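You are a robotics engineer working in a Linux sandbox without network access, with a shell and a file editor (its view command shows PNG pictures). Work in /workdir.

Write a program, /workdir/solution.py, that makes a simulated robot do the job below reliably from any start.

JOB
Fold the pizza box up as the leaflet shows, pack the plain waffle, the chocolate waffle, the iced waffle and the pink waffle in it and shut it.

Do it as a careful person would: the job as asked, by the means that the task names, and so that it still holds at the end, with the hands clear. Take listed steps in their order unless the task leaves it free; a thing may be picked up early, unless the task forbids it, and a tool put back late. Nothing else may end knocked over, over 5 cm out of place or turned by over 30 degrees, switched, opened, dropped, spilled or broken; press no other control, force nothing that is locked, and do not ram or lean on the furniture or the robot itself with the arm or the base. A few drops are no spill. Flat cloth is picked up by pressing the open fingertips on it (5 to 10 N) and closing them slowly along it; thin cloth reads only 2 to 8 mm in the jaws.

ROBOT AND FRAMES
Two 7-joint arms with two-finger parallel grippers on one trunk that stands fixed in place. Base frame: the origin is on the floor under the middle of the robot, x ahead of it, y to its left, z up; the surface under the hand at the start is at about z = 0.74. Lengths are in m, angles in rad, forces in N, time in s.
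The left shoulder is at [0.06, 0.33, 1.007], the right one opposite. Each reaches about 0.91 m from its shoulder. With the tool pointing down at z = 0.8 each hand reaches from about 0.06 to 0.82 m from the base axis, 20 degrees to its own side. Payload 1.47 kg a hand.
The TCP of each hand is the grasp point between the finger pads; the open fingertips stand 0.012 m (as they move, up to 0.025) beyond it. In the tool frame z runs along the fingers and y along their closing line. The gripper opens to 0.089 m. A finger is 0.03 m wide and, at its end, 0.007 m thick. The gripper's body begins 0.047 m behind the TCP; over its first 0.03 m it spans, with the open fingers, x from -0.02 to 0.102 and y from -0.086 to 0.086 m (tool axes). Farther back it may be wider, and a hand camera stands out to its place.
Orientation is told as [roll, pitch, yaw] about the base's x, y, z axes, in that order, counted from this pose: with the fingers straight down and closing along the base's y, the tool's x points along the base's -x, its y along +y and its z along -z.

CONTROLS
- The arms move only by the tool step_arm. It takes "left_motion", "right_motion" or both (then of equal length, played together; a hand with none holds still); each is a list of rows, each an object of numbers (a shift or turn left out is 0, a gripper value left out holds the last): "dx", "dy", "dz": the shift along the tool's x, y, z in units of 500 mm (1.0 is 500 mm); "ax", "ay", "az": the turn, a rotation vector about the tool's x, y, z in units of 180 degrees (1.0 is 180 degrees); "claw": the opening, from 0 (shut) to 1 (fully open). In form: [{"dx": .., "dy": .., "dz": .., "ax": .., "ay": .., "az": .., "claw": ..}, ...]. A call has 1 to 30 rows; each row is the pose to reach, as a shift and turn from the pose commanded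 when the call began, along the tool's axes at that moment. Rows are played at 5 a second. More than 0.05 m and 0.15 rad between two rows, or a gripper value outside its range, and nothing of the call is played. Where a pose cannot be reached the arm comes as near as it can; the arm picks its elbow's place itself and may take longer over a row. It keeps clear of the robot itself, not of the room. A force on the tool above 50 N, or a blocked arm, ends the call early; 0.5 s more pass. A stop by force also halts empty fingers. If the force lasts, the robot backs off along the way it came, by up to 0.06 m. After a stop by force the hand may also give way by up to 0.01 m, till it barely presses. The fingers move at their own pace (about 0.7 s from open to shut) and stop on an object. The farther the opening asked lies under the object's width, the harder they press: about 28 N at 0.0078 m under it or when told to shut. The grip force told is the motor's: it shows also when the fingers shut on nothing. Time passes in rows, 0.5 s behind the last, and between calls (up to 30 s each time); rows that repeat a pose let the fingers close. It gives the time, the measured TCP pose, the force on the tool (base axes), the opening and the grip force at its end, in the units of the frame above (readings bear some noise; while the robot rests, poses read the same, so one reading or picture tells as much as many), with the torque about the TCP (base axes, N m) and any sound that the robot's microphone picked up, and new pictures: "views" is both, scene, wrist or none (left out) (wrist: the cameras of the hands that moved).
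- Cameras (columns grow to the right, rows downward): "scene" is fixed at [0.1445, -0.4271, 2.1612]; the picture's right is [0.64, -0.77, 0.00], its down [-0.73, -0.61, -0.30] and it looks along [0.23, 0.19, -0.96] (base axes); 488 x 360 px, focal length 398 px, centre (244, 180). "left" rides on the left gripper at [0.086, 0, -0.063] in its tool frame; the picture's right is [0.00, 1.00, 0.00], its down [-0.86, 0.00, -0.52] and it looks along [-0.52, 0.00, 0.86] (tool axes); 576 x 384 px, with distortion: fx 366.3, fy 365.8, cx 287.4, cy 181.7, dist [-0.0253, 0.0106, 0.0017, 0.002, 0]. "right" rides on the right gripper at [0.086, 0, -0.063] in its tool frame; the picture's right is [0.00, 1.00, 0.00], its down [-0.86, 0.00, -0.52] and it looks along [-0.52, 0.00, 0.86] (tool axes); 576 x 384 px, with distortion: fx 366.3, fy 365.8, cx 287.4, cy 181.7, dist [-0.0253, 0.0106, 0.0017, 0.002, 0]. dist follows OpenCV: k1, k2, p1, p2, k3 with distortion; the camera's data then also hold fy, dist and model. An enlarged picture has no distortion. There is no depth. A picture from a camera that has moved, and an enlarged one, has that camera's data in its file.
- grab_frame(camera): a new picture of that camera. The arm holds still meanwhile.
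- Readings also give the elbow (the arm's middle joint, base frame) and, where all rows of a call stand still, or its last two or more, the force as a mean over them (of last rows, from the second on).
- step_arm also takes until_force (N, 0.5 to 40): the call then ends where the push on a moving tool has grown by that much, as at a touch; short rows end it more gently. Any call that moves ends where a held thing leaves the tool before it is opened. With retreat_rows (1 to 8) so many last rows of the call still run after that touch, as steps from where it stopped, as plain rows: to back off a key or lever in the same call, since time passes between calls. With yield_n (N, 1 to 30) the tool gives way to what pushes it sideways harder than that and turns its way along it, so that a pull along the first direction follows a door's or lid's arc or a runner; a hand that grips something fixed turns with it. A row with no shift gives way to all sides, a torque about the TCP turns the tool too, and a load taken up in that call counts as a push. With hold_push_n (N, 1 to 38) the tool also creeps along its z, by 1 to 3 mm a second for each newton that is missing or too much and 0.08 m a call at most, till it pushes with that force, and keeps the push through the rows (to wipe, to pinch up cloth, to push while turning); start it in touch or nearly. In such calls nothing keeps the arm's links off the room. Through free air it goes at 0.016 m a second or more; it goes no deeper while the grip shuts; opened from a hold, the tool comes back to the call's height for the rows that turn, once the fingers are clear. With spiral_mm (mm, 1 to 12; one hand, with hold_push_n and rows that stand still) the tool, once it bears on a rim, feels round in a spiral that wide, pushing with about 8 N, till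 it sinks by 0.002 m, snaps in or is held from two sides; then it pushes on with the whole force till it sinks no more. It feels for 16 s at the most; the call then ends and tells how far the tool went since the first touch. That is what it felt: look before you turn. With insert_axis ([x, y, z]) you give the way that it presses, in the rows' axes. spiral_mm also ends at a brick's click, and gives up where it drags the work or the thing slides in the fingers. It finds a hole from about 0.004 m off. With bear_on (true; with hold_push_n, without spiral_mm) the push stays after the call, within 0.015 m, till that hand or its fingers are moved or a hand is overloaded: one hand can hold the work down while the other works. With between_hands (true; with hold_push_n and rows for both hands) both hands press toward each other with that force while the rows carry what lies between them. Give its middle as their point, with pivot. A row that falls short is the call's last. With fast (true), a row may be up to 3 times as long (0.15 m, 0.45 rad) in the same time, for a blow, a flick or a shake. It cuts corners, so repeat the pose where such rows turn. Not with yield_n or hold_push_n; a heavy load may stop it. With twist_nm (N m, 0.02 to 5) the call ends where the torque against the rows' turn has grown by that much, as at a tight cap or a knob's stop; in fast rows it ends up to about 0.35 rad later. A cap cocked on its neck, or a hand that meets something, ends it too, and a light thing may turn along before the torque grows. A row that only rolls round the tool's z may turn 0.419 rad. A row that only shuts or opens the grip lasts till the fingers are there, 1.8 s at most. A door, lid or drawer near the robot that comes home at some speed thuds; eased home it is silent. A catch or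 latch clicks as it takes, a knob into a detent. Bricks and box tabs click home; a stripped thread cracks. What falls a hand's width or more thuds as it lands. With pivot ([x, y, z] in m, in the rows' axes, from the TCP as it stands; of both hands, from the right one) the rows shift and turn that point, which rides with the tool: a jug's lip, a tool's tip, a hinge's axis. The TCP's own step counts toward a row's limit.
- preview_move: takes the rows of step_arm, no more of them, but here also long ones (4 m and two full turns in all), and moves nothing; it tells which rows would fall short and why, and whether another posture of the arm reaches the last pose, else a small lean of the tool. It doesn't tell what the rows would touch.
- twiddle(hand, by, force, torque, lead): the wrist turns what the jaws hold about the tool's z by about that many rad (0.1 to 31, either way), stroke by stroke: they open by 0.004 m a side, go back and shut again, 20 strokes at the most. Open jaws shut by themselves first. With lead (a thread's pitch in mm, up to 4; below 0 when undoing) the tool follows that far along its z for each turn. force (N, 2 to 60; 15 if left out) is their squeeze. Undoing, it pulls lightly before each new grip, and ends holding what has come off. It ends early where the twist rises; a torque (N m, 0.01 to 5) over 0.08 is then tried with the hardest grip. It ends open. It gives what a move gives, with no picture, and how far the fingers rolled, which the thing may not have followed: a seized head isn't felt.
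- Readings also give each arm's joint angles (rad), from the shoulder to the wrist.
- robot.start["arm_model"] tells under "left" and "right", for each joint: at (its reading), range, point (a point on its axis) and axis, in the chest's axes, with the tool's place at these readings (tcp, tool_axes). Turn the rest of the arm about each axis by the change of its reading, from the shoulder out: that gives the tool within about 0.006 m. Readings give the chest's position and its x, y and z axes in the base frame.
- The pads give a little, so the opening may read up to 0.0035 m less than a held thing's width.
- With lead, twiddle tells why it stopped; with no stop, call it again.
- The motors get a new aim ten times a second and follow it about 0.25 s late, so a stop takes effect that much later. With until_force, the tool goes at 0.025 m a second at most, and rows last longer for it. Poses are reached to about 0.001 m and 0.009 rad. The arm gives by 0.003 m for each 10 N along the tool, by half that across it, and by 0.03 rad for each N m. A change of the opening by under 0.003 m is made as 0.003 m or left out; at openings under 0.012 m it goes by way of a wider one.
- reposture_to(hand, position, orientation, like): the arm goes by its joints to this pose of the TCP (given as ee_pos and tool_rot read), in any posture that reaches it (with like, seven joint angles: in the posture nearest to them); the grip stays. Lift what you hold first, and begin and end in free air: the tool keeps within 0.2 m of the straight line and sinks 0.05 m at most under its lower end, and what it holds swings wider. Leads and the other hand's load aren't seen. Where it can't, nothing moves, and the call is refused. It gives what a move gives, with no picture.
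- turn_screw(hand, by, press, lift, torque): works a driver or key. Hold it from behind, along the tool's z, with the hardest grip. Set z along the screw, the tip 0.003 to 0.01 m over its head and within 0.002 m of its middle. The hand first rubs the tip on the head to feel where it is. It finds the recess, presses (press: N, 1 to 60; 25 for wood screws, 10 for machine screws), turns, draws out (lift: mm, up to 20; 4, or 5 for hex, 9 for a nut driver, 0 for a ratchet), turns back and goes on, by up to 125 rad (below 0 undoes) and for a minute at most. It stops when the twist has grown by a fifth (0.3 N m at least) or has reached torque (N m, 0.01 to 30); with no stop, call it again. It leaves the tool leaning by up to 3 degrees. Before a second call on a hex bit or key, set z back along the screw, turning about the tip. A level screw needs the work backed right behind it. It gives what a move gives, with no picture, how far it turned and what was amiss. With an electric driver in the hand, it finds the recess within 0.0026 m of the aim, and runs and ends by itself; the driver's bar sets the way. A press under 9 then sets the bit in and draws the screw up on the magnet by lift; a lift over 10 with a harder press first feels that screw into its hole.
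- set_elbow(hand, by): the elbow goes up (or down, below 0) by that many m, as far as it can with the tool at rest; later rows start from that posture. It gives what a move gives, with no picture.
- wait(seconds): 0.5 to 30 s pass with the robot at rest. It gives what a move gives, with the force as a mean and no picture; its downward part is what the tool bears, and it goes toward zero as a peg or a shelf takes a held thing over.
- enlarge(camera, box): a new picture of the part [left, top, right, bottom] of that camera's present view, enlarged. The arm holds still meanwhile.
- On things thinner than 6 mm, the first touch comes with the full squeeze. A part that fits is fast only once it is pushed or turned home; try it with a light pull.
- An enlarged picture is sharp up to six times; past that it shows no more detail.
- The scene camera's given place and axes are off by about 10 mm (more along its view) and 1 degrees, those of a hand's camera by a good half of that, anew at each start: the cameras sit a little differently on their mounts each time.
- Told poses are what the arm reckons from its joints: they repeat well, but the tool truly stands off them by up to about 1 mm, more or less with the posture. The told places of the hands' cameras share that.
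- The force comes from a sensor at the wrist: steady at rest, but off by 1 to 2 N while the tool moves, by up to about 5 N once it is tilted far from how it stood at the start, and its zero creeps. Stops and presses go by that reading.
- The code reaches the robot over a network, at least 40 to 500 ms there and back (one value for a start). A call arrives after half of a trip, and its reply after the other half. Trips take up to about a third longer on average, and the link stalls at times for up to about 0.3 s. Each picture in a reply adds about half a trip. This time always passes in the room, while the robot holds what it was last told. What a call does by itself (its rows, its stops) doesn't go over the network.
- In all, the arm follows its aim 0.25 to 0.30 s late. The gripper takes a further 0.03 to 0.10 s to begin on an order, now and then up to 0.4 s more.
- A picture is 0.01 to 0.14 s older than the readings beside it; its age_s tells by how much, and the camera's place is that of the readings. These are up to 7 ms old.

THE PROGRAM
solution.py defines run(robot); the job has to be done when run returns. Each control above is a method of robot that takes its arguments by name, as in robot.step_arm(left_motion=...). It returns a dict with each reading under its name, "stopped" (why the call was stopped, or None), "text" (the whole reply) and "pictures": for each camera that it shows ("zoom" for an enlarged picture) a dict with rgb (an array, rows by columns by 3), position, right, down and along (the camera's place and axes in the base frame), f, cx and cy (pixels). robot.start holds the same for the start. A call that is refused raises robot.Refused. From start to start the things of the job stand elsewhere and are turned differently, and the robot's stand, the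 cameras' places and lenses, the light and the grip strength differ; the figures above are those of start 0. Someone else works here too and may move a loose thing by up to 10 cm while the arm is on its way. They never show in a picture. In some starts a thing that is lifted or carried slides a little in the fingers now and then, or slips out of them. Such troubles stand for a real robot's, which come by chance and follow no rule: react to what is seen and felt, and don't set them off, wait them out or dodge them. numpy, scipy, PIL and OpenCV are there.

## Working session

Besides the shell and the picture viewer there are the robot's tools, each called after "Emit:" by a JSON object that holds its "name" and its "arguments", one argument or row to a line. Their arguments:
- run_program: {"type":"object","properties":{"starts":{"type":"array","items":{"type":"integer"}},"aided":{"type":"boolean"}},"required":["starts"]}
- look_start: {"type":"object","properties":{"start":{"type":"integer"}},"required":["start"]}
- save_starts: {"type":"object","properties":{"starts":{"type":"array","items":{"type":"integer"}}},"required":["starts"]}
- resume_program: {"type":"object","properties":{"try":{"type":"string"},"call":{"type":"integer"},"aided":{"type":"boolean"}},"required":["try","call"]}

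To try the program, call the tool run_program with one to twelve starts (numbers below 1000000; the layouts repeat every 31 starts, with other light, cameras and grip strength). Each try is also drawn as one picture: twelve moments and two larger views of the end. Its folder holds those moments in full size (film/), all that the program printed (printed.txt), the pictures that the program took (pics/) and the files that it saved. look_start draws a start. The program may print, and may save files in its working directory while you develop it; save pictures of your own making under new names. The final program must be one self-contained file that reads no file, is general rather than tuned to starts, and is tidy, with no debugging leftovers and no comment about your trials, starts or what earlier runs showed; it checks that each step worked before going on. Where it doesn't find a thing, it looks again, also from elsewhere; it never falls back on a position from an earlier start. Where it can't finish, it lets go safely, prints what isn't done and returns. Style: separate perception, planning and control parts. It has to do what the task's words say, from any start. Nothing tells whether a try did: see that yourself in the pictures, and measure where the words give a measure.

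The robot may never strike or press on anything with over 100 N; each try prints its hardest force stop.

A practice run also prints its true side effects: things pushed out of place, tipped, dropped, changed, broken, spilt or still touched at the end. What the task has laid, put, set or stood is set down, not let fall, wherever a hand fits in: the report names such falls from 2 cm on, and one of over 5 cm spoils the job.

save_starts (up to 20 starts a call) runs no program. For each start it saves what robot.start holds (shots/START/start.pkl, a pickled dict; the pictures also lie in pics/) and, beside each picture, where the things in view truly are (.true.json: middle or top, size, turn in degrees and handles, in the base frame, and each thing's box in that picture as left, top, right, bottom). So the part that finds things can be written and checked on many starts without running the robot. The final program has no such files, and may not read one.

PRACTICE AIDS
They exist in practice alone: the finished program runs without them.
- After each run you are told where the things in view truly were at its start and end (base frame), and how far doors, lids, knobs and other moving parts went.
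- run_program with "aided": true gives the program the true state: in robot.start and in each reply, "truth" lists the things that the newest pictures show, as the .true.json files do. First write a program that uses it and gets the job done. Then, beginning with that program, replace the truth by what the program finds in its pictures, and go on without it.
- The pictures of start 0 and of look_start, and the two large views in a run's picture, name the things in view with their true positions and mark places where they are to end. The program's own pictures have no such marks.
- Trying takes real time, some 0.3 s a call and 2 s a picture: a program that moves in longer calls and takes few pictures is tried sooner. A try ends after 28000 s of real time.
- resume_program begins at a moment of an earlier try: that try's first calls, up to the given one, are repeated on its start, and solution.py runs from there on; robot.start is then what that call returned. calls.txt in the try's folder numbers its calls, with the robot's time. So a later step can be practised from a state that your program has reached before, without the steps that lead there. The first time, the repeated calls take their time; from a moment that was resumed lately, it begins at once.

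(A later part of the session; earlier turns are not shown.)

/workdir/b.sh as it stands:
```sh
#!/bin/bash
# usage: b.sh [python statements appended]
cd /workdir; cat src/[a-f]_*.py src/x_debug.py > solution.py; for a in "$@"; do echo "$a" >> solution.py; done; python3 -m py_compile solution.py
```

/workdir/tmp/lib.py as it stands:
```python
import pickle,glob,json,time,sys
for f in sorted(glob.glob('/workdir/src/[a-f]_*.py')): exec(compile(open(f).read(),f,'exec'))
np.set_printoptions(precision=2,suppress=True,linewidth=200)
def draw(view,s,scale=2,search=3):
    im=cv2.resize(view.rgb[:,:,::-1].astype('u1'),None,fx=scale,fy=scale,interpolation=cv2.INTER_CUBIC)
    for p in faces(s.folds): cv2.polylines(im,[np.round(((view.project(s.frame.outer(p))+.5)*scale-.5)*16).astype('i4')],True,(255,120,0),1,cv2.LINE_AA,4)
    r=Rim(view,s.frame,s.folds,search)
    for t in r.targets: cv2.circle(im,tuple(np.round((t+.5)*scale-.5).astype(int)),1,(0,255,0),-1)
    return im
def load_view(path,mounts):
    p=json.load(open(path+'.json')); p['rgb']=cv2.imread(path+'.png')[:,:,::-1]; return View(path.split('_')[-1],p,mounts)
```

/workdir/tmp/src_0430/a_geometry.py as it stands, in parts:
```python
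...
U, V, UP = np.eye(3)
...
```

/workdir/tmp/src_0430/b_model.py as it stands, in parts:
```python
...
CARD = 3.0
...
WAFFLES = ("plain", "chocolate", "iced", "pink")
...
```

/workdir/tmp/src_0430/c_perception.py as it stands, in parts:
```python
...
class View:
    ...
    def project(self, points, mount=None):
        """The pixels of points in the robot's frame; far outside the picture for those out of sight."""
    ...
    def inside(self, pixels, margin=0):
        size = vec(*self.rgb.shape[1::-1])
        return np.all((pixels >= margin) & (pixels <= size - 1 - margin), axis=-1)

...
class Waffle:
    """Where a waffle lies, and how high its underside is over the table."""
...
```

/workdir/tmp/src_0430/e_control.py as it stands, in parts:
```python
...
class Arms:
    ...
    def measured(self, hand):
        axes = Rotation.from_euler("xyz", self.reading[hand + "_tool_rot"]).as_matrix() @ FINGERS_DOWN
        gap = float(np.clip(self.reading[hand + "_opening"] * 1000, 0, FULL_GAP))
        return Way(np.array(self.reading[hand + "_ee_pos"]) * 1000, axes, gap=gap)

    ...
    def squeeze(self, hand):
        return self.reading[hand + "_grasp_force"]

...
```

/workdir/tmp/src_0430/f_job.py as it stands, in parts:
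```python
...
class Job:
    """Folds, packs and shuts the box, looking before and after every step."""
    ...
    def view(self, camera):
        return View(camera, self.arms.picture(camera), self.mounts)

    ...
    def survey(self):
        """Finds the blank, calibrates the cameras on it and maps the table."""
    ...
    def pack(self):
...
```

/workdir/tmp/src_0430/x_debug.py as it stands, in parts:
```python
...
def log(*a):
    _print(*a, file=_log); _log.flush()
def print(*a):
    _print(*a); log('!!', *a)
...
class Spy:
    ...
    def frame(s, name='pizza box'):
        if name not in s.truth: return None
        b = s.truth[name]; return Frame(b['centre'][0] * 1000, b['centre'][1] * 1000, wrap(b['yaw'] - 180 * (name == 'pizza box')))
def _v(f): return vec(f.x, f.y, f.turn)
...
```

```bash
cd /workdir; cat tmp/w4.py; cat src/t_survey.py | head -30; ls runs/062_start34 runs/062_start34/* | head -20; df -h /workdir | tail -1; sed -n '/== 12 call/,$p' runs/074_start9/log.txt | grep "spot\|take\|!!" | cut -c1-150 | head -70
```

```text
exec(open('tmp/lib.py').read())
M=pickle.load(open('runs/063_start21/state_12.pkl','rb'))['mounts']
for n,near,floor in (('295_left',(500,320),8),('297_left',(550,260),8),('304_left',(544,-78),73),('312_left',(544,-78),3),('293_right',(500,-110),3)):
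    v=load_view('runs/063_start21/pics/'+n,M)
    for name in WAFFLES:
        t0=time.time(); a,sa=search_waffle(v,name,Grid.around(vec(*near),280 if floor<70 else 90,2.),floor); b,sb=fit_waffle(v,a,floor); print(n,name,round(sa,2),round(sb,2),vec(a.x,a.y,a.turn),vec(b.x,b.y,b.turn),round(time.time()-t0,1))
for st in (34,37,40):
    S=pickle.load(open(f'runs/062_start{st}/shots.pkl','rb')); M={c:np.zeros(6) for c in ('left','right','scene')}
    vs=[View(s[1],s[2],M) for s in S]; T={t['name']:t for s in S for t in s[3] or []}
    for k,v in enumerate(vs):
        if v.camera!='left': continue
        o=''
        for n in WAFFLES:
            t=T.get(n+' waffle'); c=vec(*t['centre'][:2])*1000
            a,sa=search_waffle(v,n,Grid.around(c,200,2.),8); b,sb=fit_waffle(v,a,8); o+=f' | {sa:.2f} {sb:.2f} {np.hypot(b.x-c[0],b.y-c[1]):4.0f} {wrap(b.turn-t["yaw"],180):3.0f} {int(v.inside(v.project(vec(*c,760)),30))}'
        print(st,k,o)
EYE = vec(86, 0, -63); EYE_AXES = np.array([[0, 1, 0], [-0.856, 0, -0.517], [-0.517, 0, 0.856]]).T
def viewing(eye, target, top, gap=0.0):
    along = unit(target - eye); down = unit(-top + along * (top @ along))
    axes = np.column_stack([np.cross(down, along), down, along]) @ EYE_AXES.T
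    return Way(eye, turn_by(turn_of(axes)), EYE, gap)
def run(robot):
    arms = Arms(robot); shots = []
    def shot(tag, cam):
        r = robot.grab_frame(camera=cam); shots.append((tag, cam, r['pictures'][cam], r.get('truth'), arms.measured(cam).__dict__ if cam != 'scene' else None)); return r
    try:
        P = {'left': 170, 'right': -340}
        for h in ('right', 'left'): arms.jump(h, viewing(vec(480, P[h], TABLE_Z + 520), vec(400, P[h], TABLE_Z), U))
        arms.move({h: [arms.way[h].but(gap=0)] for h in HANDS}, rest=2)
        for h in HANDS: r = shot('near', h)
        arms.move({h: [viewing(vec(540, P[h], TABLE_Z + 520), vec(720, P[h], TABLE_Z), U)] for h in HANDS}, rest=1)
        for h in HANDS: shot('far', h)
        box = true_frame(r)
        park = {h: viewing(vec(330, SIDE[h] * 620, TABLE_Z + 420), vec(330, SIDE[h] * 620, TABLE_Z), unit(vec(1, SIDE[h], 0))) for h in HANDS}
        arms.move({h: [park[h]] for h in HANDS}, rest=1); shot('flat', 'scene')
        for h in HANDS:
            c = box.outer(vec(0, -40, 0)); sh = vec(60, 330 * SIDE[h], TABLE_Z); d = unit(c - sh)
            back = max(0, np.linalg.norm(c - sh) - 640)
            for a, hgt, b in ((-60, 380, 0), (0, 330, 100), (60, 400, 0)):
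                arms.move({h: [viewing(c - d * (b + back) + UP * hgt, c, turn_by(UP * a) @ d)]}, rest=1); shot('cal', h)
            arms.move({h: [park[h]]})
    except Exception as e:
        import traceback; log(traceback.format_exc()[-600:], arms.reading['text'][-500:])
    log(arms.reading['time_s'])
    _pickle.dump(shots, open('shots.pkl', 'wb'))
runs/062_start34/calls.txt
runs/062_start34/film.png
runs/062_start34/log.txt
runs/062_start34/printed.txt
runs/062_start34/shots.pkl
runs/062_start34/solution.py

runs/062_start34:
calls.txt
film.png
log.txt
printed.txt
shots.pkl
solution.py
/dev/vda        252G  2.4G   79G   3% /
  #294 spot plain [ 95. 171.   0.  72.] [855.  37. 166.] 8.0 err [-0.2  1.   0. ] [0.855, 0.036, 0.757] 0
  #294 spot chocolate [ 96. 141.   0.  81.] [771.  63. 341.] 8.0 err [-0.3  0.9  0. ] [0.771, 0.062, 0.757] 0
  #294 spot iced [ 98. 150.   0.  87.] [892. 157. 339.] 8.0 err [-0.4  0.9  0. ] [0.892, 0.156, 0.757] 0
  #294 spot pink [ 97. 169.   0.  81.] [808. 183. 345.] 8.0 err [-0.3  1.   0. ] [0.808, 0.182, 0.757] 0
  take plain 45 -1 True [157.7 220.5   0. ]
  #297 spot plain [ 95. 170.   0.  64.] [855.  38. 166.] 8.0 err [-0.5  1.9  0. ] [0.855, 0.036, 0.757] 0
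  #304 spot plain [80. 83. 37.  1.] [0.676, 0.202, 0.806] 0
  #309 spot plain [ 97. 176.  87.   0.] [677. 203. 169.] 0.0 err [-0.4  2.   1. ] [0.677, 0.201, 0.749] 0
  take plain 0 1 False [44.  34.5  0. ]
  #312 spot plain [100. 171.  75.   0.] [677. 202. 169.] 0.0 err [-0.2  1.   1. ] [0.677, 0.201, 0.749] 0
  #319 spot plain [ 98. 126.   0.   0.] [551.6  16.7  90. ] 58.0 err [ 0.7 13.4  0. ] [0.565, 0.016, 0.807] 0
  #324 spot plain [100. 168.   6.   0.] [576.6  17.7  90. ] 3.0 err [1.7 0.4 0. ] [0.577, 0.016, 0.752] 0
  take plain 0 -1 False [44.  34.5  0. ]
  #327 spot plain [ 89. 159.   8.   0.] [575.6  17.7  90. ] 3.0 err [1.7 1.4 0. ] [0.577, 0.016, 0.752] 0
  #334 spot plain [ 96. 124.   0.   0.] [568.5  17.2  90. ] 58.0 err [ 1.1 -3.5 -1. ] [0.565, 0.016, 0.806] 0
  #339 spot plain [100. 173.   0.   0.] [559.5  17.2  90. ] 3.0 err [ 1.2  0.5 -1. ] [0.56, 0.016, 0.752] 0
  take chocolate 20 1 True [158.3 219.4   0. ]
  #342 spot chocolate [ 97. 156.   0.  80.] [770.  64. 340.] 8.0 err [-1.6  1.6 -1. ] [0.771, 0.062, 0.757] 0
  #349 spot chocolate [89. 99. 39.  0.] [0.678, 0.201, 0.807] 0
  #355 spot chocolate [ 96. 151.  92.   0.] [677. 203. 348.] 0.0 err [-1.2  0.8  0. ] [0.678, 0.202, 0.749] 0
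  #355 spot plain [100. 166.   0.   1.] [559.  17.  90.] 3.0 err [ 1.  1. -1.] [0.56, 0.016, 0.752] 0
  take chocolate 0 1 False [-44.  -38.5   0. ]
  #358 spot chocolate [ 88. 150.  83.   0.] [676. 203. 347.] 0.0 err [-2.2  0.6 -1. ] [0.678, 0.202, 0.749] 0
  #365 spot chocolate [ 33. 125.   0.   9.] [0.474, -0.058, 0.807] 0
  #370 spot chocolate [ 90. 154.   0.   0.] [475.3 -54.  270. ] 3.0 err [-4.   0.3 -1. ] [0.475, -0.058, 0.752] 0
  #370 spot plain [100. 174.   0.   0.] [560.3  18.   90. ] 3.0 err [ 2.  -0.3 -1. ] [0.56, 0.016, 0.752] 0
  take iced 45 1 True [182.9 267.2   0. ]
  #373 spot iced [ 96. 151.   0.  80.] [892. 157. 339.] 8.0 err [-0.4  0.9  0. ] [0.892, 0.156, 0.757] 0
  #380 spot iced [69. 75. 35.  8.] [0.701, 0.25, 0.807] 0
  #385 spot iced [ 96. 141.  90.   2.] [701. 252. 353.] 0.0 err [-0.2  2.   0. ] [0.701, 0.25, 0.749] 0
  #385 spot plain [ 89. 126.   0.   0.] [559.  34.  90.] 3.0 err [18.   0.7 -1. ] [0.56, 0.016, 0.752] 0
  #385 spot chocolate [  9. 135.   0.   0.] [0.475, -0.058, 0.752] 0
  #387 spot chocolate [  0. 167.   0.  85.] [0.475, -0.058, 0.752] 0
  #389 spot chocolate [ 91. 137.   0.   0.] [474.8 -54.9 270. ] 3.0 err [-3.1 -0.1 -1. ] [0.475, -0.058, 0.752] 0
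  take iced 0 1 False [ 44.  -38.5   0. ]
  #392 spot iced [ 90. 157.  77.   2.] [700. 251. 353.] 0.0 err [-1.1  0.9  0. ] [0.701, 0.25, 0.749] 0
  #399 spot iced [92. 96.  0. 27.] [0.563, -0.056, 0.808] 0
  #404 spot iced [ 89. 157.   0.   6.] [534.2 -55.   90. ] 3.0 err [ -1.  -28.8   0. ] [0.563, -0.056, 0.752] 0
  #404 spot plain [100. 174.   0.   0.] [559.2  18.   90. ] 3.0 err [ 2.   0.8 -1. ] [0.56, 0.016, 0.752] 0
  #404 spot chocolate [ 89. 143.   0.   3.] [474.2 -54.  270. ] 3.0 err [-4.  -0.8 -1. ] [0.475, -0.058, 0.752] 0
  take pink 20 1 True [182.3 267.2   0. ]
  #407 spot pink [ 76. 169.   0.  75.] [808. 183. 345.] 8.0 err [-0.3  1.   0. ] [0.808, 0.182, 0.757] 0
  #414 spot pink [ 72. 102.  41.   0.] [703. 252. 354.] 58.0 err [1.7 2.2 1. ] [0.701, 0.25, 0.807] 0
  #420 spot pink [ 95. 170.  94.   0.] [698. 252. 353.] 0.0 err [-0.1  1.   0. ] [0.698, 0.251, 0.749] 0
  #420 spot plain [ 92. 140.   0.   0.] [559.  33.  90.] 3.0 err [17.   0.7 -1. ] [0.56, 0.016, 0.752] 0
  #420 spot chocolate [  0. 170.  94.   0.] [0.475, -0.058, 0.752] 0
  #420 spot iced [  1. 170.  94.   0.] [0.563, -0.056, 0.752] 0
  #422 spot chocolate [82. 38. 20.  4.] [0.475, -0.058, 0.752] 0
  #422 spot iced [  0. 153.  67.   0.] [0.563, -0.056, 0.752] 0
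  #424 spot chocolate [ 91. 133.   0.   3.] [474.8 -55.1 270. ] 3.0 err [-2.9 -0.1 -1. ] [0.475, -0.058, 0.752] 0
  #424 spot iced [ 87. 157.   0.   3.] [533.8 -55.1  90. ] 3.0 err [ -0.9 -29.2   0. ] [0.563, -0.056, 0.752] 0
  take pink 0 1 False [-44.   34.5   0. ]
  #427 spot pink [ 83. 169.  82.   0.] [697. 251. 353.] 0.0 err [-1.  -0.1  0. ] [0.698, 0.251, 0.749] 0
  #434 spot pink [ 79. 113.   0.  20.] [462.5  16.  270. ] 58.0 err [ -1.2 -12.4  -1. ] [0.475, 0.015, 0.807] 0
  #439 spot pink [ 64. 121.  12.   0.] [479.5  20.  273. ] 3.0 err [-5.  -4.5  3. ] [0.484, 0.015, 0.762] 15
  #439 spot plain [100. 152.   0.   0.] [560.5   2.   90. ] 3.0 err [-13.   -0.3  -1. ] [0.56, 0.015, 0.752] 0
  #439 spot chocolate [ 93. 135.   0.   3.] [474.5 -55.  270. ] 3.0 err [-3.  -0.4 -1. ] [0.475, -0.058, 0.752] 0
  #439 spot iced [ 82. 136.   0.   2.] [533.5 -55.   90. ] 3.0 err [ -1.  -29.5   0. ] [0.563, -0.056, 0.752] 0
!! not done: the lid won't shut
```

```bash
cd /workdir; ls shots | tr '\n' ' '; ls shots/0 shots/0/pics; python3 - <<'E'
import json,glob
for i in range(31):
    o=[]
    for cam in ('left','right'):
        f=glob.glob(f'/workdir/shots/{i}/pics/*{cam}.true.json')
        if not f: continue
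        T=json.load(open(f[0])); T=T if isinstance(T,list) else T.get('things',T)
        o.append([t['name'][:4] for t in T if 'waffle' in t['name']])
    print(i,o,end='; ')
E
```

```text
0 1 10 11 12 13 14 15 16 17 18 19 2 20 21 22 23 24 25 26 27 28 29 3 30 4 5 6 7 8 9 shots/0:
pics
start.pkl

shots/0/pics:
000_left.json
000_left.png
000_left.true.json
000_right.json
000_right.png
000_right.true.json
000_scene.json
000_scene.png
000_scene.true.json
0 [['plai', 'choc', 'iced', 'pink', 'waff'], ['plai', 'choc', 'iced', 'pink', 'waff']]; 1 [['plai', 'choc', 'iced', 'pink', 'waff'], ['plai', 'choc', 'iced', 'pink', 'waff']]; 2 [['plai', 'choc', 'iced', 'pink'], ['plai', 'choc', 'iced', 'pink']]; 3 [['plai', 'choc', 'iced', 'pink', 'waff'], ['plai', 'choc', 'iced', 'pink', 'waff']]; 4 [['plai', 'choc', 'iced', 'pink', 'waff'], ['plai', 'choc', 'iced', 'pink', 'waff']]; 5 [['plai', 'choc', 'iced', 'pink'], ['plai', 'choc', 'iced', 'pink']]; 6 [['plai', 'choc', 'iced', 'pink', 'waff'], ['plai', 'choc', 'iced', 'pink', 'waff']]; 7 [['plai', 'choc', 'iced', 'pink', 'waff'], ['plai', 'choc', 'iced', 'pink', 'waff']]; 8 [['plai', 'choc', 'iced', 'pink', 'waff'], ['plai', 'choc', 'iced', 'pink', 'waff']]; 9 [['plai', 'choc', 'iced', 'pink', 'waff'], ['plai', 'choc', 'iced', 'pink', 'waff']]; 10 [['plai', 'choc', 'iced', 'pink', 'waff'], ['plai', 'choc', 'iced', 'pink', 'waff']]; 11 [['plai', 'choc', 'iced', 'pink', 'waff'], ['plai', 'choc', 'iced', 'pink', 'waff']]; 12 [['plai', 'choc', 'iced', 'pink', 'waff'], ['plai', 'choc', 'iced', 'pink', 'waff']]; 13 [['plai', 'choc', 'iced', 'pink'], ['plai', 'choc', 'iced', 'pink']]; 14 [['plai', 'choc', 'iced', 'pink'], ['plai', 'choc', 'iced', 'pink']]; 15 [['plai', 'choc', 'iced', 'pink', 'waff'], ['plai', 'choc', 'iced', 'pink', 'waff']];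 16 [['plai', 'choc', 'iced', 'pink', 'waff'], ['plai', 'choc', 'iced', 'pink', 'waff']]; 17 [['plai', 'choc', 'iced', 'pink', 'waff'], ['plai', 'choc', 'iced', 'pink', 'waff']]; 18 [['plai', 'choc', 'iced', 'pink', 'waff'], ['plai', 'choc', 'iced', 'pink', 'waff']]; 19 [['plai', 'choc', 'iced', 'pink', 'waff'], ['plai', 'choc', 'iced', 'pink', 'waff']]; 20 [['plai', 'choc', 'iced', 'pink', 'waff'], ['plai', 'choc', 'iced', 'pink', 'waff']]; 21 [['plai', 'choc', 'iced', 'pink', 'waff'], ['plai', 'choc', 'iced', 'pink', 'waff']]; 22 [['plai', 'choc', 'iced', 'pink', 'waff'], ['plai', 'choc', 'iced', 'pink', 'waff']]; 23 [['plai', 'choc', 'iced', 'pink', 'waff'], ['plai', 'choc', 'iced', 'pink', 'waff']]; 24 [['plai', 'choc', 'iced', 'pink', 'waff'], ['plai', 'choc', 'iced', 'pink', 'waff']]; 25 [['plai', 'choc', 'iced', 'pink', 'waff'], ['plai', 'choc', 'iced', 'pink', 'waff']]; 26 [['plai', 'choc', 'iced', 'pink', 'waff'], ['plai', 'choc', 'iced', 'pink', 'waff']]; 27 [['plai', 'choc', 'iced', 'pink', 'waff'], ['plai', 'choc', 'iced', 'pink', 'waff']]; 28 [['plai', 'choc', 'iced', 'pink', 'waff'], ['plai', 'choc', 'iced', 'pink', 'waff']]; 29 [['plai', 'choc', 'iced', 'pink'], ['plai', 'choc', 'iced', 'pink']]; 30 [['plai', 'choc', 'iced', 'pink'], ['plai', 'choc', 'iced', 'pink']]; 
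```

```bash
cd /workdir; python3 - <<'E'
import pickle,numpy as np
L=pickle.load(open('tmp/layouts.pkl','rb'))
for i in range(31):
    b=L[i]['box']; print(i,np.round(b).astype(int).tolist(),round(np.hypot(b[0]-60,b[1]-330)),end='; ')
E
cat > tmp/t_data.py <<'E'
DATA = []
def _spot(s, name, view, near, reach, floor=None):
    T = {n: dict(SPY.truth[n + ' waffle']) for n in WAFFLES if n + ' waffle' in SPY.truth}
    DATA.append(dict(n=SPY.n, name=name, pic=SPY.last['pictures']['left'], near=near, reach=reach, floor=floor, T=T, box=_v(s.box), mounts=dict(s.mounts), way=s.arms.measured('left').__dict__))
    t = T[name]; f = SPY.frame(name + ' waffle'); z = t['centre'][2] * 1000 - 749.5
    log(f'  #{SPY.n} spot', name, _v(f), round(z), t['tilt'], 'from near', (f.origin - near)[:2], 'sq', s.arms.squeeze('left'))
    if not view.inside(view.project(f.origin + UP * (z + 19)), 20) or np.abs(f.origin - near).max() > reach + 30: return None
    return Waffle(f, min((0.0, CARD, 8.0), key=lambda h: abs(h - z)) if floor is None else floor)
Job.spot = _spot
Job.arrange = lambda s, stage, leave=False: None
def run(robot):
    global SPY
    SPY = Spy(robot); job = Job(SPY)
    try:
        job.survey(); job.pack()
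    except Exception:
        log(_tb.format_exc()[-500:])
    log('end', SPY.t); _pickle.dump(DATA, open('data.pkl', 'wb'))
E
./b.sh "$(cat tmp/t_data.py)"
```

```text
0 [458, -267, -25] 718; 1 [472, -236, 14] 700; 2 [555, -76, -4] 640; 3 [636, -312, 20] 863; 4 [553, -240, -15] 754; 5 [610, -138, -5] 722; 6 [655, -243, -3] 826; 7 [562, -55, -12] 633; 8 [593, -136, -7] 708; 9 [610, -249, 5] 799; 10 [565, -108, 3] 668; 11 [590, -181, 12] 736; 12 [578, -81, -13] 661; 13 [590, -160, -25] 722; 14 [574, -201, 7] 739; 15 [642, -120, 4] 736; 16 [557, -113, -14] 666; 17 [420, -226, -21] 662; 18 [653, -196, -14] 793; 19 [563, -231, -13] 753; 20 [450, -220, 2] 674; 21 [503, -113, 0] 626; 22 [625, -95, -5] 707; 23 [487, -165, 22] 654; 24 [559, -46, 3] 625; 25 [639, -135, -16] 743; 26 [523, -247, 16] 740; 27 [426, -229, 7] 668; 28 [624, -274, 0] 826; 29 [593, -230, -12] 773; 30 [460, -209, 1] 671; 
```

Emit:
{"name": "run_program", "arguments": {
  "starts": [126,162,196,229,264,296,330,362,395,427,461,495],
  "aided": true
}}

```text
start 126: the program ran to its end; ended at 185 s after 94 calls; force stops 0; side effects: none; picture: runs/075_start126/film.png
truly, at the start (base frame, m): pizza box middle [0.555, -0.076, 0.741], turned 176.0 degrees; plain waffle middle [0.663, 0.303, 0.757], turned 93.0 degrees; pizza box inside top [0.555, -0.077, 0.743], turned 176.0 degrees; chocolate waffle middle [0.663, 0.215, 0.757], turned 88.0 degrees; iced waffle middle [0.538, 0.303, 0.757], turned 86.0 degrees; pink waffle middle [0.538, 0.215, 0.757], turned 92.0 degrees; pizza box right side middle [0.43, -0.068, 0.741], turned to 0.0 degrees (shut 90.0, open 0.0); pizza box right front ear middle [0.438, 0.064, 0.741], turned to -0.0 degrees (shut 90.0, open 0.0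); pizza box right back ear middle [0.422, -0.198, 0.741], turned to 0.0 degrees (shut 90.0, open 0.0); pizza box front wall middle [0.564, 0.055, 0.741], turned to -0.0 degrees (shut 90.0, open 0.0); waffle board middle [0.6, 0.259, 0.744], turned 90.0 degrees; pizza box back wall middle [0.547, -0.206, 0.741], turned to -0.0 degrees (shut 90.0, open 0.0); pizza box wall top middle [0.565, 0.082, 0.741], turned to 0.0 degrees (shut 90.0, open 0.0); pizza box inner wall middle [0.567, 0.109, 0.741], turned to 0.0 degrees (shut 90.0, open 0.0); pizza box right lid wing middle [0.423, -0.327, 0.741], turned to 0.0 degrees (shut 90.0, open 0.0); pizza box left side middle [0.681, -0.084, 0.741], turned to 0.0 degrees (shut 90.0, open 0.0)
truly, at the end (base frame, m): pizza box middle [0.555, -0.076, 0.741], turned 176.0 degrees; plain waffle middle [0.602, -0.046, 0.752], turned 86.0 degrees; pizza box inside top [0.555, -0.077, 0.743], turned 176.0 degrees; chocolate waffle middle [0.509, -0.113, 0.752], turned 87.0 degrees; iced waffle middle [0.597, -0.119, 0.752], turned 86.0 degrees; pink waffle middle [0.514, -0.04, 0.752], turned 87.0 degrees; pizza box right side middle [0.43, -0.068, 0.741], turned to 0.0 degrees (shut 90.0, open 0.0); pizza box front wall middle [0.564, 0.055, 0.741], turned to 0.0 degrees (shut 90.0, open 0.0); pizza box right front ear middle [0.438, 0.064, 0.742], turned to 0.0 degrees (shut 90.0, open 0.0); pizza box wall top middle [0.565, 0.082, 0.741], turned to -0.0 degrees (shut 90.0, open 0.0); pizza box lid middle [0.539, -0.331, 0.741], turned to -0.0 degrees (shut 90.0, open 0.0); pizza box inner wall middle [0.567, 0.109, 0.741], turned to -0.0 degrees (shut 90.0, open 0.0); pizza box right lid wing middle [0.423, -0.327, 0.741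], turned to 0.0 degrees (shut 90.0, open 0.0); pizza box back wall middle [0.547, -0.206, 0.741], turned to 0.0 degrees (shut 90.0, open 0.0); pizza box left side middle [0.681, -0.084, 0.741], turned to 0.0 degrees (shut 90.0, open 0.0); pizza box right back ear middle [0.422, -0.198, 0.742], turned to 0.0 degrees (shut 90.0, open 0.0)
truly, parts that move: pizza box right side turns from 90 (shut) to 0 (open) degrees: 0 at the start, 0 to 0 on the way, 0 at the end; pizza box right front ear turns from 90 (shut) to 0 (open) degrees: -0 at the start, -0 to -0 on the way, 0 at the end; pizza box right back ear turns from 90 (shut) to 0 (open) degrees: 0 at the start, 0 to 0 on the way, 0 at the end; pizza box front wall turns from 90 (shut) to 0 (open) degrees: -0 at the start, -0 to -0 on the way, 0 at the end; pizza box back wall turns from 90 (shut) to 0 (open) degrees: -0 at the start, -0 to -0 on the way, 0 at the end; pizza box wall top turns from 90 (shut) to 0 (open) degrees: 0 at the start, 0 to 0 on the way, -0 at the end; pizza box inner wall turns from 90 (shut) to 0 (open) degrees: 0 at the start, 0 to 0 on the way, -0 at the end; pizza box right lid wing turns from 90 (shut) to 0 (open) degrees: 0 at the start, 0 to 0 on the way, 0 at the end

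start 162: the program ran to its end; ended at 186 s after 94 calls; force stops 0; side effects: none; picture: runs/075_start162/film.png
truly, at the start (base frame, m): pizza box middle [0.562, -0.055, 0.741], turned 168.0 degrees; plain waffle middle [0.658, 0.388, 0.757], turned 79.0 degrees; pizza box inside top [0.561, -0.057, 0.743], turned 168.0 degrees; chocolate waffle middle [0.638, 0.303, 0.757], turned 74.0 degrees; iced waffle middle [0.537, 0.418, 0.757], turned 72.0 degrees; pink waffle middle [0.516, 0.332, 0.757], turned 78.0 degrees; pizza box right side middle [0.439, -0.028, 0.741], turned to 0.0 degrees (shut 90.0, open 0.0); pizza box right back ear middle [0.411, -0.156, 0.741], turned to 0.0 degrees (shut 90.0, open 0.0); pizza box back wall middle [0.534, -0.183, 0.741], turned to -0.0 degrees (shut 90.0, open 0.0); waffle board middle [0.587, 0.36, 0.744], turned 76.0 degrees; pizza box right front ear middle [0.468, 0.101, 0.741], turned to -0.0 degrees (shut 90.0, open 0.0); pizza box right lid wing middle [0.393, -0.284, 0.741], turned to 0.0 degrees (shut 90.0, open 0.0); pizza box front wall middle [0.59, 0.072, 0.741], turned to -0.0 degrees (shut 90.0, open 0.0); pizza box lid middle [0.507, -0.306, 0.741], turned to 0.0 degrees (shut 90.0, open 0.0); pizza box left side middle [0.684, -0.082, 0.741], turned to 0.0 degrees (shut 90.0, open 0.0); pizza box wall top middle [0.596, 0.099, 0.741], turned to 0.0 degrees (shut 90.0, open 0.0)
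truly, at the end (base frame, m): pizza box middle [0.562, -0.055, 0.741], turned 168.0 degrees; plain waffle middle [0.612, -0.033, 0.752], turned 78.0 degrees; pizza box inside top [0.561, -0.057, 0.743], turned 168.0 degrees; chocolate waffle middle [0.51, -0.087, 0.752], turned 78.0 degrees; iced waffle middle [0.525, -0.014, 0.752], turned 78.0 degrees; pink waffle middle [0.596, -0.103, 0.752], turned 78.0 degrees; pizza box back wall middle [0.534, -0.183, 0.741], turned to 0.0 degrees (shut 90.0, open 0.0); pizza box right side middle [0.439, -0.028, 0.742], turned to 0.0 degrees (shut 90.0, open 0.0); pizza box left side middle [0.684, -0.082, 0.741], turned to 0.0 degrees (shut 90.0, open 0.0); pizza box front wall middle [0.59, 0.072, 0.741], turned to -0.0 degrees (shut 90.0, open 0.0); pizza box lid middle [0.507, -0.306, 0.742], turned to -0.0 degrees (shut 90.0, open 0.0); pizza box right back ear middle [0.411, -0.156, 0.742], turned to 0.0 degrees (shut 90.0, open 0.0); pizza box left back ear middle [0.656, -0.21, 0.742], turned to 0.0 degrees (shut 90.0, open 0.0); pizza box wall top middle [0.596, 0.099, 0.741], turned to -0.0 degrees (shut 90.0, open 0.0); pizza box right lid wing middle [0.393, -0.284, 0.742], turned to 0.0 degrees (shut 90.0, open 0.0); pizza box right front ear middle [0.468, 0.101, 0.742], turned to -0.0 degrees (shut 90.0, open 0.0)
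truly, parts that move: pizza box right side turns from 90 (shut) to 0 (open) degrees: 0 at the start, 0 to 0 on the way, 0 at the end; pizza box right back ear turns from 90 (shut) to 0 (open) degrees: 0 at the start, 0 to 0 on the way, 0 at the end; pizza box back wall turns from 90 (shut) to 0 (open) degrees: -0 at the start, -0 to -0 on the way, 0 at the end; pizza box right front ear turns from 90 (shut) to 0 (open) degrees: -0 at the start, -0 to -0 on the way, -0 at the end; pizza box right lid wing turns from 90 (shut) to 0 (open) degrees: 0 at the start, 0 to 0 on the way, 0 at the end; pizza box front wall turns from 90 (shut) to 0 (open) degrees: -0 at the start, -0 to -0 on the way, -0 at the end; pizza box lid turns from 90 (shut) to 0 (open) degrees: 0 at the start, 0 to 0 on the way, -0 at the end; pizza box left side turns from 90 (shut) to 0 (open) degrees: 0 at the start, 0 to 0 on the way, 0 at the end

start 196: the program ran to its end; ended at 164 s after 95 calls; force stops 0; side effects: none; picture: runs/075_start196/film.png
truly, at the start (base frame, m): pizza box middle [0.566, -0.108, 0.741], turned -177.0 degrees; plain waffle middle [0.585, 0.347, 0.757], turned 157.0 degrees; pizza box inside top [0.566, -0.11, 0.743], turned -177.0 degrees; chocolate waffle middle [0.664, 0.308, 0.757], turned 152.0 degrees; iced waffle middle [0.529, 0.235, 0.757], turned 150.0 degrees; pink waffle middle [0.608, 0.196, 0.757], turned 156.0 degrees; pizza box right side middle [0.44, -0.114, 0.741], turned to 0.0 degrees (shut 90.0, open 0.0); pizza box right back ear middle [0.446, -0.244, 0.741], turned to 0.0 degrees (shut 90.0, open 0.0); pizza box right front ear middle [0.434, 0.018, 0.741], turned to -0.0 degrees (shut 90.0, open 0.0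); pizza box back wall middle [0.571, -0.239, 0.741], turned to -0.0 degrees (shut 90.0, open 0.0); pizza box front wall middle [0.56, 0.022, 0.741], turned to -0.0 degrees (shut 90.0, open 0.0); pizza box wall top middle [0.559, 0.05, 0.741], turned to 0.0 degrees (shut 90.0, open 0.0); pizza box inner wall middle [0.557, 0.077, 0.741], turned to 0.0 degrees (shut 90.0, open 0.0); pizza box right lid wing middle [0.461, -0.373, 0.741], turned to 0.0 degrees (shut 90.0, open 0.0); pizza box left side middle [0.691, -0.103, 0.741], turned to 0.0 degrees (shut 90.0, open 0.0); pizza box lid middle [0.577, -0.364, 0.741], turned to 0.0 degrees (shut 90.0, open 0.0)
truly, at the end (base frame, m): pizza box middle [0.566, -0.108, 0.741], turned -177.0 degrees; plain waffle middle [0.61, -0.073, 0.752], turned 93.0 degrees; pizza box inside top [0.566, -0.11, 0.743], turned -177.0 degrees; chocolate waffle middle [0.524, -0.15, 0.752], turned 92.0 degrees; iced waffle middle [0.521, -0.077, 0.752], turned 92.0 degrees; pink waffle middle [0.612, -0.147, 0.752], turned 93.0 degrees; pizza box right side middle [0.44, -0.114, 0.742], turned to 0.0 degrees (shut 90.0, open 0.0); pizza box front wall middle [0.56, 0.022, 0.741], turned to 0.0 degrees (shut 90.0, open 0.0); pizza box left side middle [0.691, -0.103, 0.741], turned to 0.0 degrees (shut 90.0, open 0.0); pizza box back wall middle [0.571, -0.239, 0.741], turned to 0.0 degrees (shut 90.0, open 0.0); pizza box wall top middle [0.559, 0.05, 0.742], turned to -0.0 degrees (shut 90.0, open 0.0); pizza box right front ear middle [0.434, 0.018, 0.742], turned to 0.0 degrees (shut 90.0, open 0.0); pizza box lid middle [0.577, -0.364, 0.741], turned to -0.0 degrees (shut 90.0, open 0.0); pizza box inner wall middle [0.557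, 0.077, 0.742], turned to -0.0 degrees (shut 90.0, open 0.0); pizza box right lid wing middle [0.461, -0.373, 0.741], turned to 0.0 degrees (shut 90.0, open 0.0); pizza box left front ear middle [0.685, 0.03, 0.742], turned to -0.0 degrees (shut 90.0, open 0.0)
truly, parts that move: pizza box right side turns from 90 (shut) to 0 (open) degrees: 0 at the start, 0 to 0 on the way, 0 at the end; pizza box right back ear turns from 90 (shut) to 0 (open) degrees: 0 at the start, 0 to 0 on the way, 0 at the end; pizza box right front ear turns from 90 (shut) to 0 (open) degrees: -0 at the start, -0 to -0 on the way, 0 at the end; pizza box back wall turns from 90 (shut) to 0 (open) degrees: -0 at the start, -0 to -0 on the way, 0 at the end; pizza box front wall turns from 90 (shut) to 0 (open) degrees: -0 at the start, -0 to -0 on the way, 0 at the end; pizza box wall top turns from 90 (shut) to 0 (open) degrees: 0 at the start, 0 to 0 on the way, -0 at the end; pizza box inner wall turns from 90 (shut) to 0 (open) degrees: 0 at the start, 0 to 0 on the way, -0 at the end; pizza box right lid wing turns from 90 (shut) to 0 (open) degrees: 0 at the start, 0 to 0 on the way, 0 at the end

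start 229: the program ran to its end; ended at 192 s after 100 calls; force stops 0; side effects: none; picture: runs/075_start229/film.png
truly, at the start (base frame, m): pizza box middle [0.578, -0.081, 0.741], turned 167.0 degrees; plain waffle middle [0.463, 0.358, 0.757], turned -158.0 degrees; pizza box inside top [0.577, -0.082, 0.743], turned 167.0 degrees; chocolate waffle middle [0.547, 0.386, 0.757], turned -163.0 degrees; iced waffle middle [0.503, 0.239, 0.757], turned -165.0 degrees; pink waffle middle [0.586, 0.267, 0.757], turned -159.0 degrees; pizza box right side middle [0.456, -0.052, 0.741], turned to 0.0 degrees (shut 90.0, open 0.0); pizza box right front ear middle [0.486, 0.077, 0.741], turned to -0.0 degrees (shut 90.0, open 0.0); pizza box right back ear middle [0.426, -0.179, 0.741], turned to 0.0 degrees (shut 90.0, open 0.0); pizza box front wall middle [0.608, 0.047, 0.741], turned to -0.0 degrees (shut 90.0, open 0.0); pizza box wall top middle [0.614, 0.073, 0.741], turned to 0.0 degrees (shut 90.0, open 0.0); pizza box back wall middle [0.548, -0.208, 0.741], turned to -0.0 degrees (shut 90.0, open 0.0); waffle board middle [0.525, 0.312, 0.744], turned -161.0 degrees; pizza box inner wall middle [0.62, 0.1, 0.741], turned to 0.0 degrees (shut 90.0, open 0.0); pizza box left side middle [0.7, -0.109, 0.741], turned to 0.0 degrees (shut 90.0, open 0.0); pizza box left front ear middle [0.73, 0.02, 0.741], turned to -0.0 degrees (shut 90.0, open 0.0)
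truly, at the end (base frame, m): pizza box middle [0.578, -0.081, 0.741], turned 167.0 degrees; plain waffle middle [0.629, -0.057, 0.752], turned -103.0 degrees; pizza box inside top [0.577, -0.082, 0.743], turned 167.0 degrees; chocolate waffle middle [0.527, -0.109, 0.752], turned -103.0 degrees; iced waffle middle [0.613, -0.128, 0.752], turned -103.0 degrees; pink waffle middle [0.543, -0.037, 0.752], turned -103.0 degrees; pizza box right side middle [0.456, -0.052, 0.741], turned to 0.0 degrees (shut 90.0, open 0.0); pizza box front wall middle [0.608, 0.047, 0.741], turned to 0.0 degrees (shut 90.0, open 0.0); pizza box back wall middle [0.548, -0.208, 0.741], turned to 0.0 degrees (shut 90.0, open 0.0); pizza box wall top middle [0.614, 0.073, 0.742], turned to -0.0 degrees (shut 90.0, open 0.0); pizza box left side middle [0.7, -0.109, 0.741], turned to 0.0 degrees (shut 90.0, open 0.0); pizza box right front ear middle [0.486, 0.077, 0.742], turned to 0.0 degrees (shut 90.0, open 0.0); pizza box lid middle [0.519, -0.33, 0.741], turned to -0.0 degrees (shut 90.0, open 0.0); pizza box right back ear middle [0.426, -0.179, 0.741], turned to 0.0 degrees (shut 90.0, open 0.0); pizza box inner wall middle [0.62, 0.1, 0.742], turned to -0.0 degrees (shut 90.0, open 0.0); pizza box right lid wing middle [0.406, -0.307, 0.741], turned to 0.0 degrees (shut 90.0, open 0.0)
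truly, parts that move: pizza box right side turns from 90 (shut) to 0 (open) degrees: 0 at the start, 0 to 0 on the way, 0 at the end; pizza box right front ear turns from 90 (shut) to 0 (open) degrees: -0 at the start, -0 to -0 on the way, 0 at the end; pizza box right back ear turns from 90 (shut) to 0 (open) degrees: 0 at the start, 0 to 0 on the way, 0 at the end; pizza box front wall turns from 90 (shut) to 0 (open) degrees: -0 at the start, -0 to -0 on the way, 0 at the end; pizza box wall top turns from 90 (shut) to 0 (open) degrees: 0 at the start, 0 to 0 on the way, -0 at the end; pizza box back wall turns from 90 (shut) to 0 (open) degrees: -0 at the start, -0 to -0 on the way, 0 at the end; pizza box inner wall turns from 90 (shut) to 0 (open) degrees: 0 at the start, 0 to 0 on the way, -0 at the end; pizza box left side turns from 90 (shut) to 0 (open) degrees: 0 at the start, 0 to 0 on the way, 0 at the end

start 264: the program ran to its end; ended at 221 s after 99 calls; force stops 0; side effects: none; picture: runs/075_start264/film.png
truly, at the start (base frame, m): pizza box middle [0.557, -0.113, 0.741], turned 166.0 degrees; plain waffle middle [0.782, 0.272, 0.757], turned 83.0 degrees; pizza box inside top [0.556, -0.115, 0.743], turned 166.0 degrees; chocolate waffle middle [0.766, 0.186, 0.757], turned 78.0 degrees; iced waffle middle [0.659, 0.295, 0.757], turned 76.0 degrees; pink waffle middle [0.643, 0.208, 0.757], turned 82.0 degrees; pizza box right side middle [0.435, -0.083, 0.741], turned to 0.0 degrees (shut 90.0, open 0.0); pizza box right back ear middle [0.404, -0.21, 0.741], turned to 0.0 degrees (shut 90.0, open 0.0); pizza box back wall middle [0.526, -0.24, 0.741], turned to -0.0 degrees (shut 90.0, open 0.0); pizza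 box right front ear middle [0.466, 0.045, 0.741], turned to -0.0 degrees (shut 90.0, open 0.0); pizza box right lid wing middle [0.383, -0.338, 0.741], turned to 0.0 degrees (shut 90.0, open 0.0); pizza box front wall middle [0.588, 0.014, 0.741], turned to -0.0 degrees (shut 90.0, open 0.0); pizza box inner wall middle [0.6, 0.067, 0.741], turned to 0.0 degrees (shut 90.0, open 0.0); pizza box lid middle [0.496, -0.362, 0.741], turned to 0.0 degrees (shut 90.0, open 0.0); waffle board middle [0.713, 0.24, 0.744], turned 80.0 degrees; pizza box left side middle [0.679, -0.143, 0.741], turned to 0.0 degrees (shut 90.0, open 0.0)
truly, at the end (base frame, m): pizza box middle [0.557, -0.113, 0.741], turned 166.0 degrees; plain waffle middle [0.591, -0.161, 0.752], turned 77.0 degrees; pizza box inside top [0.556, -0.115, 0.743], turned 166.0 degrees; chocolate waffle middle [0.505, -0.141, 0.752], turned 76.0 degrees; iced waffle middle [0.522, -0.07, 0.752], turned 76.0 degrees; pink waffle middle [0.608, -0.091, 0.752], turned 77.0 degrees; pizza box front wall middle [0.588, 0.014, 0.741], turned to 0.0 degrees (shut 90.0, open 0.0); pizza box wall top middle [0.594, 0.041, 0.741], turned to -0.0 degrees (shut 90.0, open 0.0); pizza box inner wall middle [0.6, 0.067, 0.741], turned to -0.0 degrees (shut 90.0, open 0.0); pizza box right side middle [0.435, -0.083, 0.741], turned to 0.0 degrees (shut 90.0, open 0.0); pizza box left side middle [0.679, -0.143, 0.741], turned to 0.0 degrees (shut 90.0, open 0.0); pizza box right front ear middle [0.466, 0.045, 0.742], turned to -0.0 degrees (shut 90.0, open 0.0); pizza box left front ear middle [0.71, -0.014, 0.742], turned to -0.0 degrees (shut 90.0, open 0.0); pizza box lid middle [0.496, -0.362, 0.741], turned to -0.0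 degrees (shut 90.0, open 0.0); pizza box back wall middle [0.526, -0.24, 0.741], turned to 0.0 degrees (shut 90.0, open 0.0); pizza box right lid wing middle [0.383, -0.338, 0.741], turned to -0.0 degrees (shut 90.0, open 0.0)
truly, parts that move: pizza box right side turns from 90 (shut) to 0 (open) degrees: 0 at the start, 0 to 0 on the way, 0 at the end; pizza box right back ear turns from 90 (shut) to 0 (open) degrees: 0 at the start, 0 to 0 on the way, 0 at the end; pizza box back wall turns from 90 (shut) to 0 (open) degrees: -0 at the start, -0 to -0 on the way, 0 at the end; pizza box right front ear turns from 90 (shut) to 0 (open) degrees: -0 at the start, -0 to -0 on the way, -0 at the end; pizza box right lid wing turns from 90 (shut) to 0 (open) degrees: 0 at the start, 0 to 0 on the way, -0 at the end; pizza box front wall turns from 90 (shut) to 0 (open) degrees: -0 at the start, -0 to -0 on the way, 0 at the end; pizza box inner wall turns from 90 (shut) to 0 (open) degrees: 0 at the start, 0 to 0 on the way, -0 at the end; pizza box lid turns from 90 (shut) to 0 (open) degrees: 0 at the start, 0 to 0 on the way, -0 at the end

start 296: the program ran to its end; ended at 177 s after 98 calls; force stops 0; side effects: none; picture: runs/075_start296/film.png
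truly, at the start (base frame, m): pizza box middle [0.42, -0.226, 0.741], turned 159.0 degrees; plain waffle middle [0.571, 0.113, 0.757], turned -82.0 degrees; pizza box inside top [0.419, -0.228, 0.743], turned 159.0 degrees; chocolate waffle middle [0.563, 0.2, 0.757], turned -87.0 degrees; iced waffle middle [0.696, 0.124, 0.757], turned -89.0 degrees; pink waffle middle [0.688, 0.212, 0.757], turned -83.0 degrees; pizza box front wall middle [0.467, -0.105, 0.741], turned to -0.0 degrees (shut 90.0, open 0.0); pizza box wall top middle [0.477, -0.079, 0.741], turned to 0.0 degrees (shut 90.0, open 0.0); pizza box inner wall middle [0.487, -0.054, 0.741], turned to 0.0 degrees (shut 90.0, open 0.0); pizza box right front ear middle [0.351, -0.057, 0.741], turned to -0.0 degrees (shut 90.0, open 0.0); pizza box right side middle [0.303, -0.181, 0.741], turned to 0.0 degrees (shut 90.0, open 0.0); pizza box left front ear middle [0.585, -0.149, 0.741], turned to -0.0 degrees (shut 90.0, open 0.0); pizza box left side middle [0.537, -0.272, 0.741], turned to 0.0 degrees (shut 90.0, open 0.0); waffle board middle [0.629, 0.162, 0.744], turned -85.0 degrees; pizza box back wall middle [0.372, -0.348, 0.741], turned to -0.0 degrees (shut 90.0, open 0.0); pizza box right back ear middle [0.255, -0.302, 0.741], turned to 0.0 degrees (shut 90.0, open 0.0)
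truly, at the end (base frame, m): pizza box middle [0.42, -0.226, 0.741], turned 159.0 degrees; plain waffle middle [0.473, -0.212, 0.752], turned -111.0 degrees; pizza box inside top [0.419, -0.228, 0.743], turned 159.0 degrees; chocolate waffle middle [0.364, -0.247, 0.752], turned -112.0 degrees; iced waffle middle [0.447, -0.28, 0.752], turned -111.0 degrees; pink waffle middle [0.391, -0.18, 0.752], turned -111.0 degrees; pizza box right side middle [0.303, -0.181, 0.741], turned to 0.0 degrees (shut 90.0, open 0.0); pizza box front wall middle [0.467, -0.105, 0.741], turned to 0.0 degrees (shut 90.0, open 0.0); pizza box wall top middle [0.477, -0.079, 0.742], turned to -0.0 degrees (shut 90.0, open 0.0); pizza box back wall middle [0.372, -0.348, 0.741], turned to 0.0 degrees (shut 90.0, open 0.0); pizza box left side middle [0.537, -0.272, 0.741], turned to 0.0 degrees (shut 90.0, open 0.0); pizza box right front ear middle [0.351, -0.057, 0.742], turned to 0.0 degrees (shut 90.0, open 0.0); pizza box inner wall middle [0.487, -0.054, 0.742], turned to -0.0 degrees (shut 90.0, open 0.0); pizza box right back ear middle [0.255, -0.302, 0.742], turned to 0.0 degrees (shut 90.0, open 0.0); pizza box lid middle [0.326, -0.465, 0.741], turned to -0.0 degrees (shut 90.0, open 0.0); pizza box left front ear middle [0.585, -0.149, 0.742], turned to 0.0 degrees (shut 90.0, open 0.0)
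truly, parts that move: pizza box front wall turns from 90 (shut) to 0 (open) degrees: -0 at the start, -0 to -0 on the way, 0 at the end; pizza box wall top turns from 90 (shut) to 0 (open) degrees: 0 at the start, 0 to 0 on the way, -0 at the end; pizza box inner wall turns from 90 (shut) to 0 (open) degrees: 0 at the start, 0 to 0 on the way, -0 at the end; pizza box right front ear turns from 90 (shut) to 0 (open) degrees: -0 at the start, -0 to -0 on the way, 0 at the end; pizza box right side turns from 90 (shut) to 0 (open) degrees: 0 at the start, 0 to 0 on the way, 0 at the end; pizza box left front ear turns from 90 (shut) to 0 (open) degrees: -0 at the start, -0 to -0 on the way, 0 at the end; pizza box left side turns from 90 (shut) to 0 (open) degrees: 0 at the start, 0 to 0 on the way, 0 at the end; pizza box back wall turns from 90 (shut) to 0 (open) degrees: -0 at the start, -0 to -0 on the way, 0 at the end

start 330: the program ran to its end; ended at 204 s after 98 calls; force stops 0; side effects: none; picture: runs/075_start330/film.png
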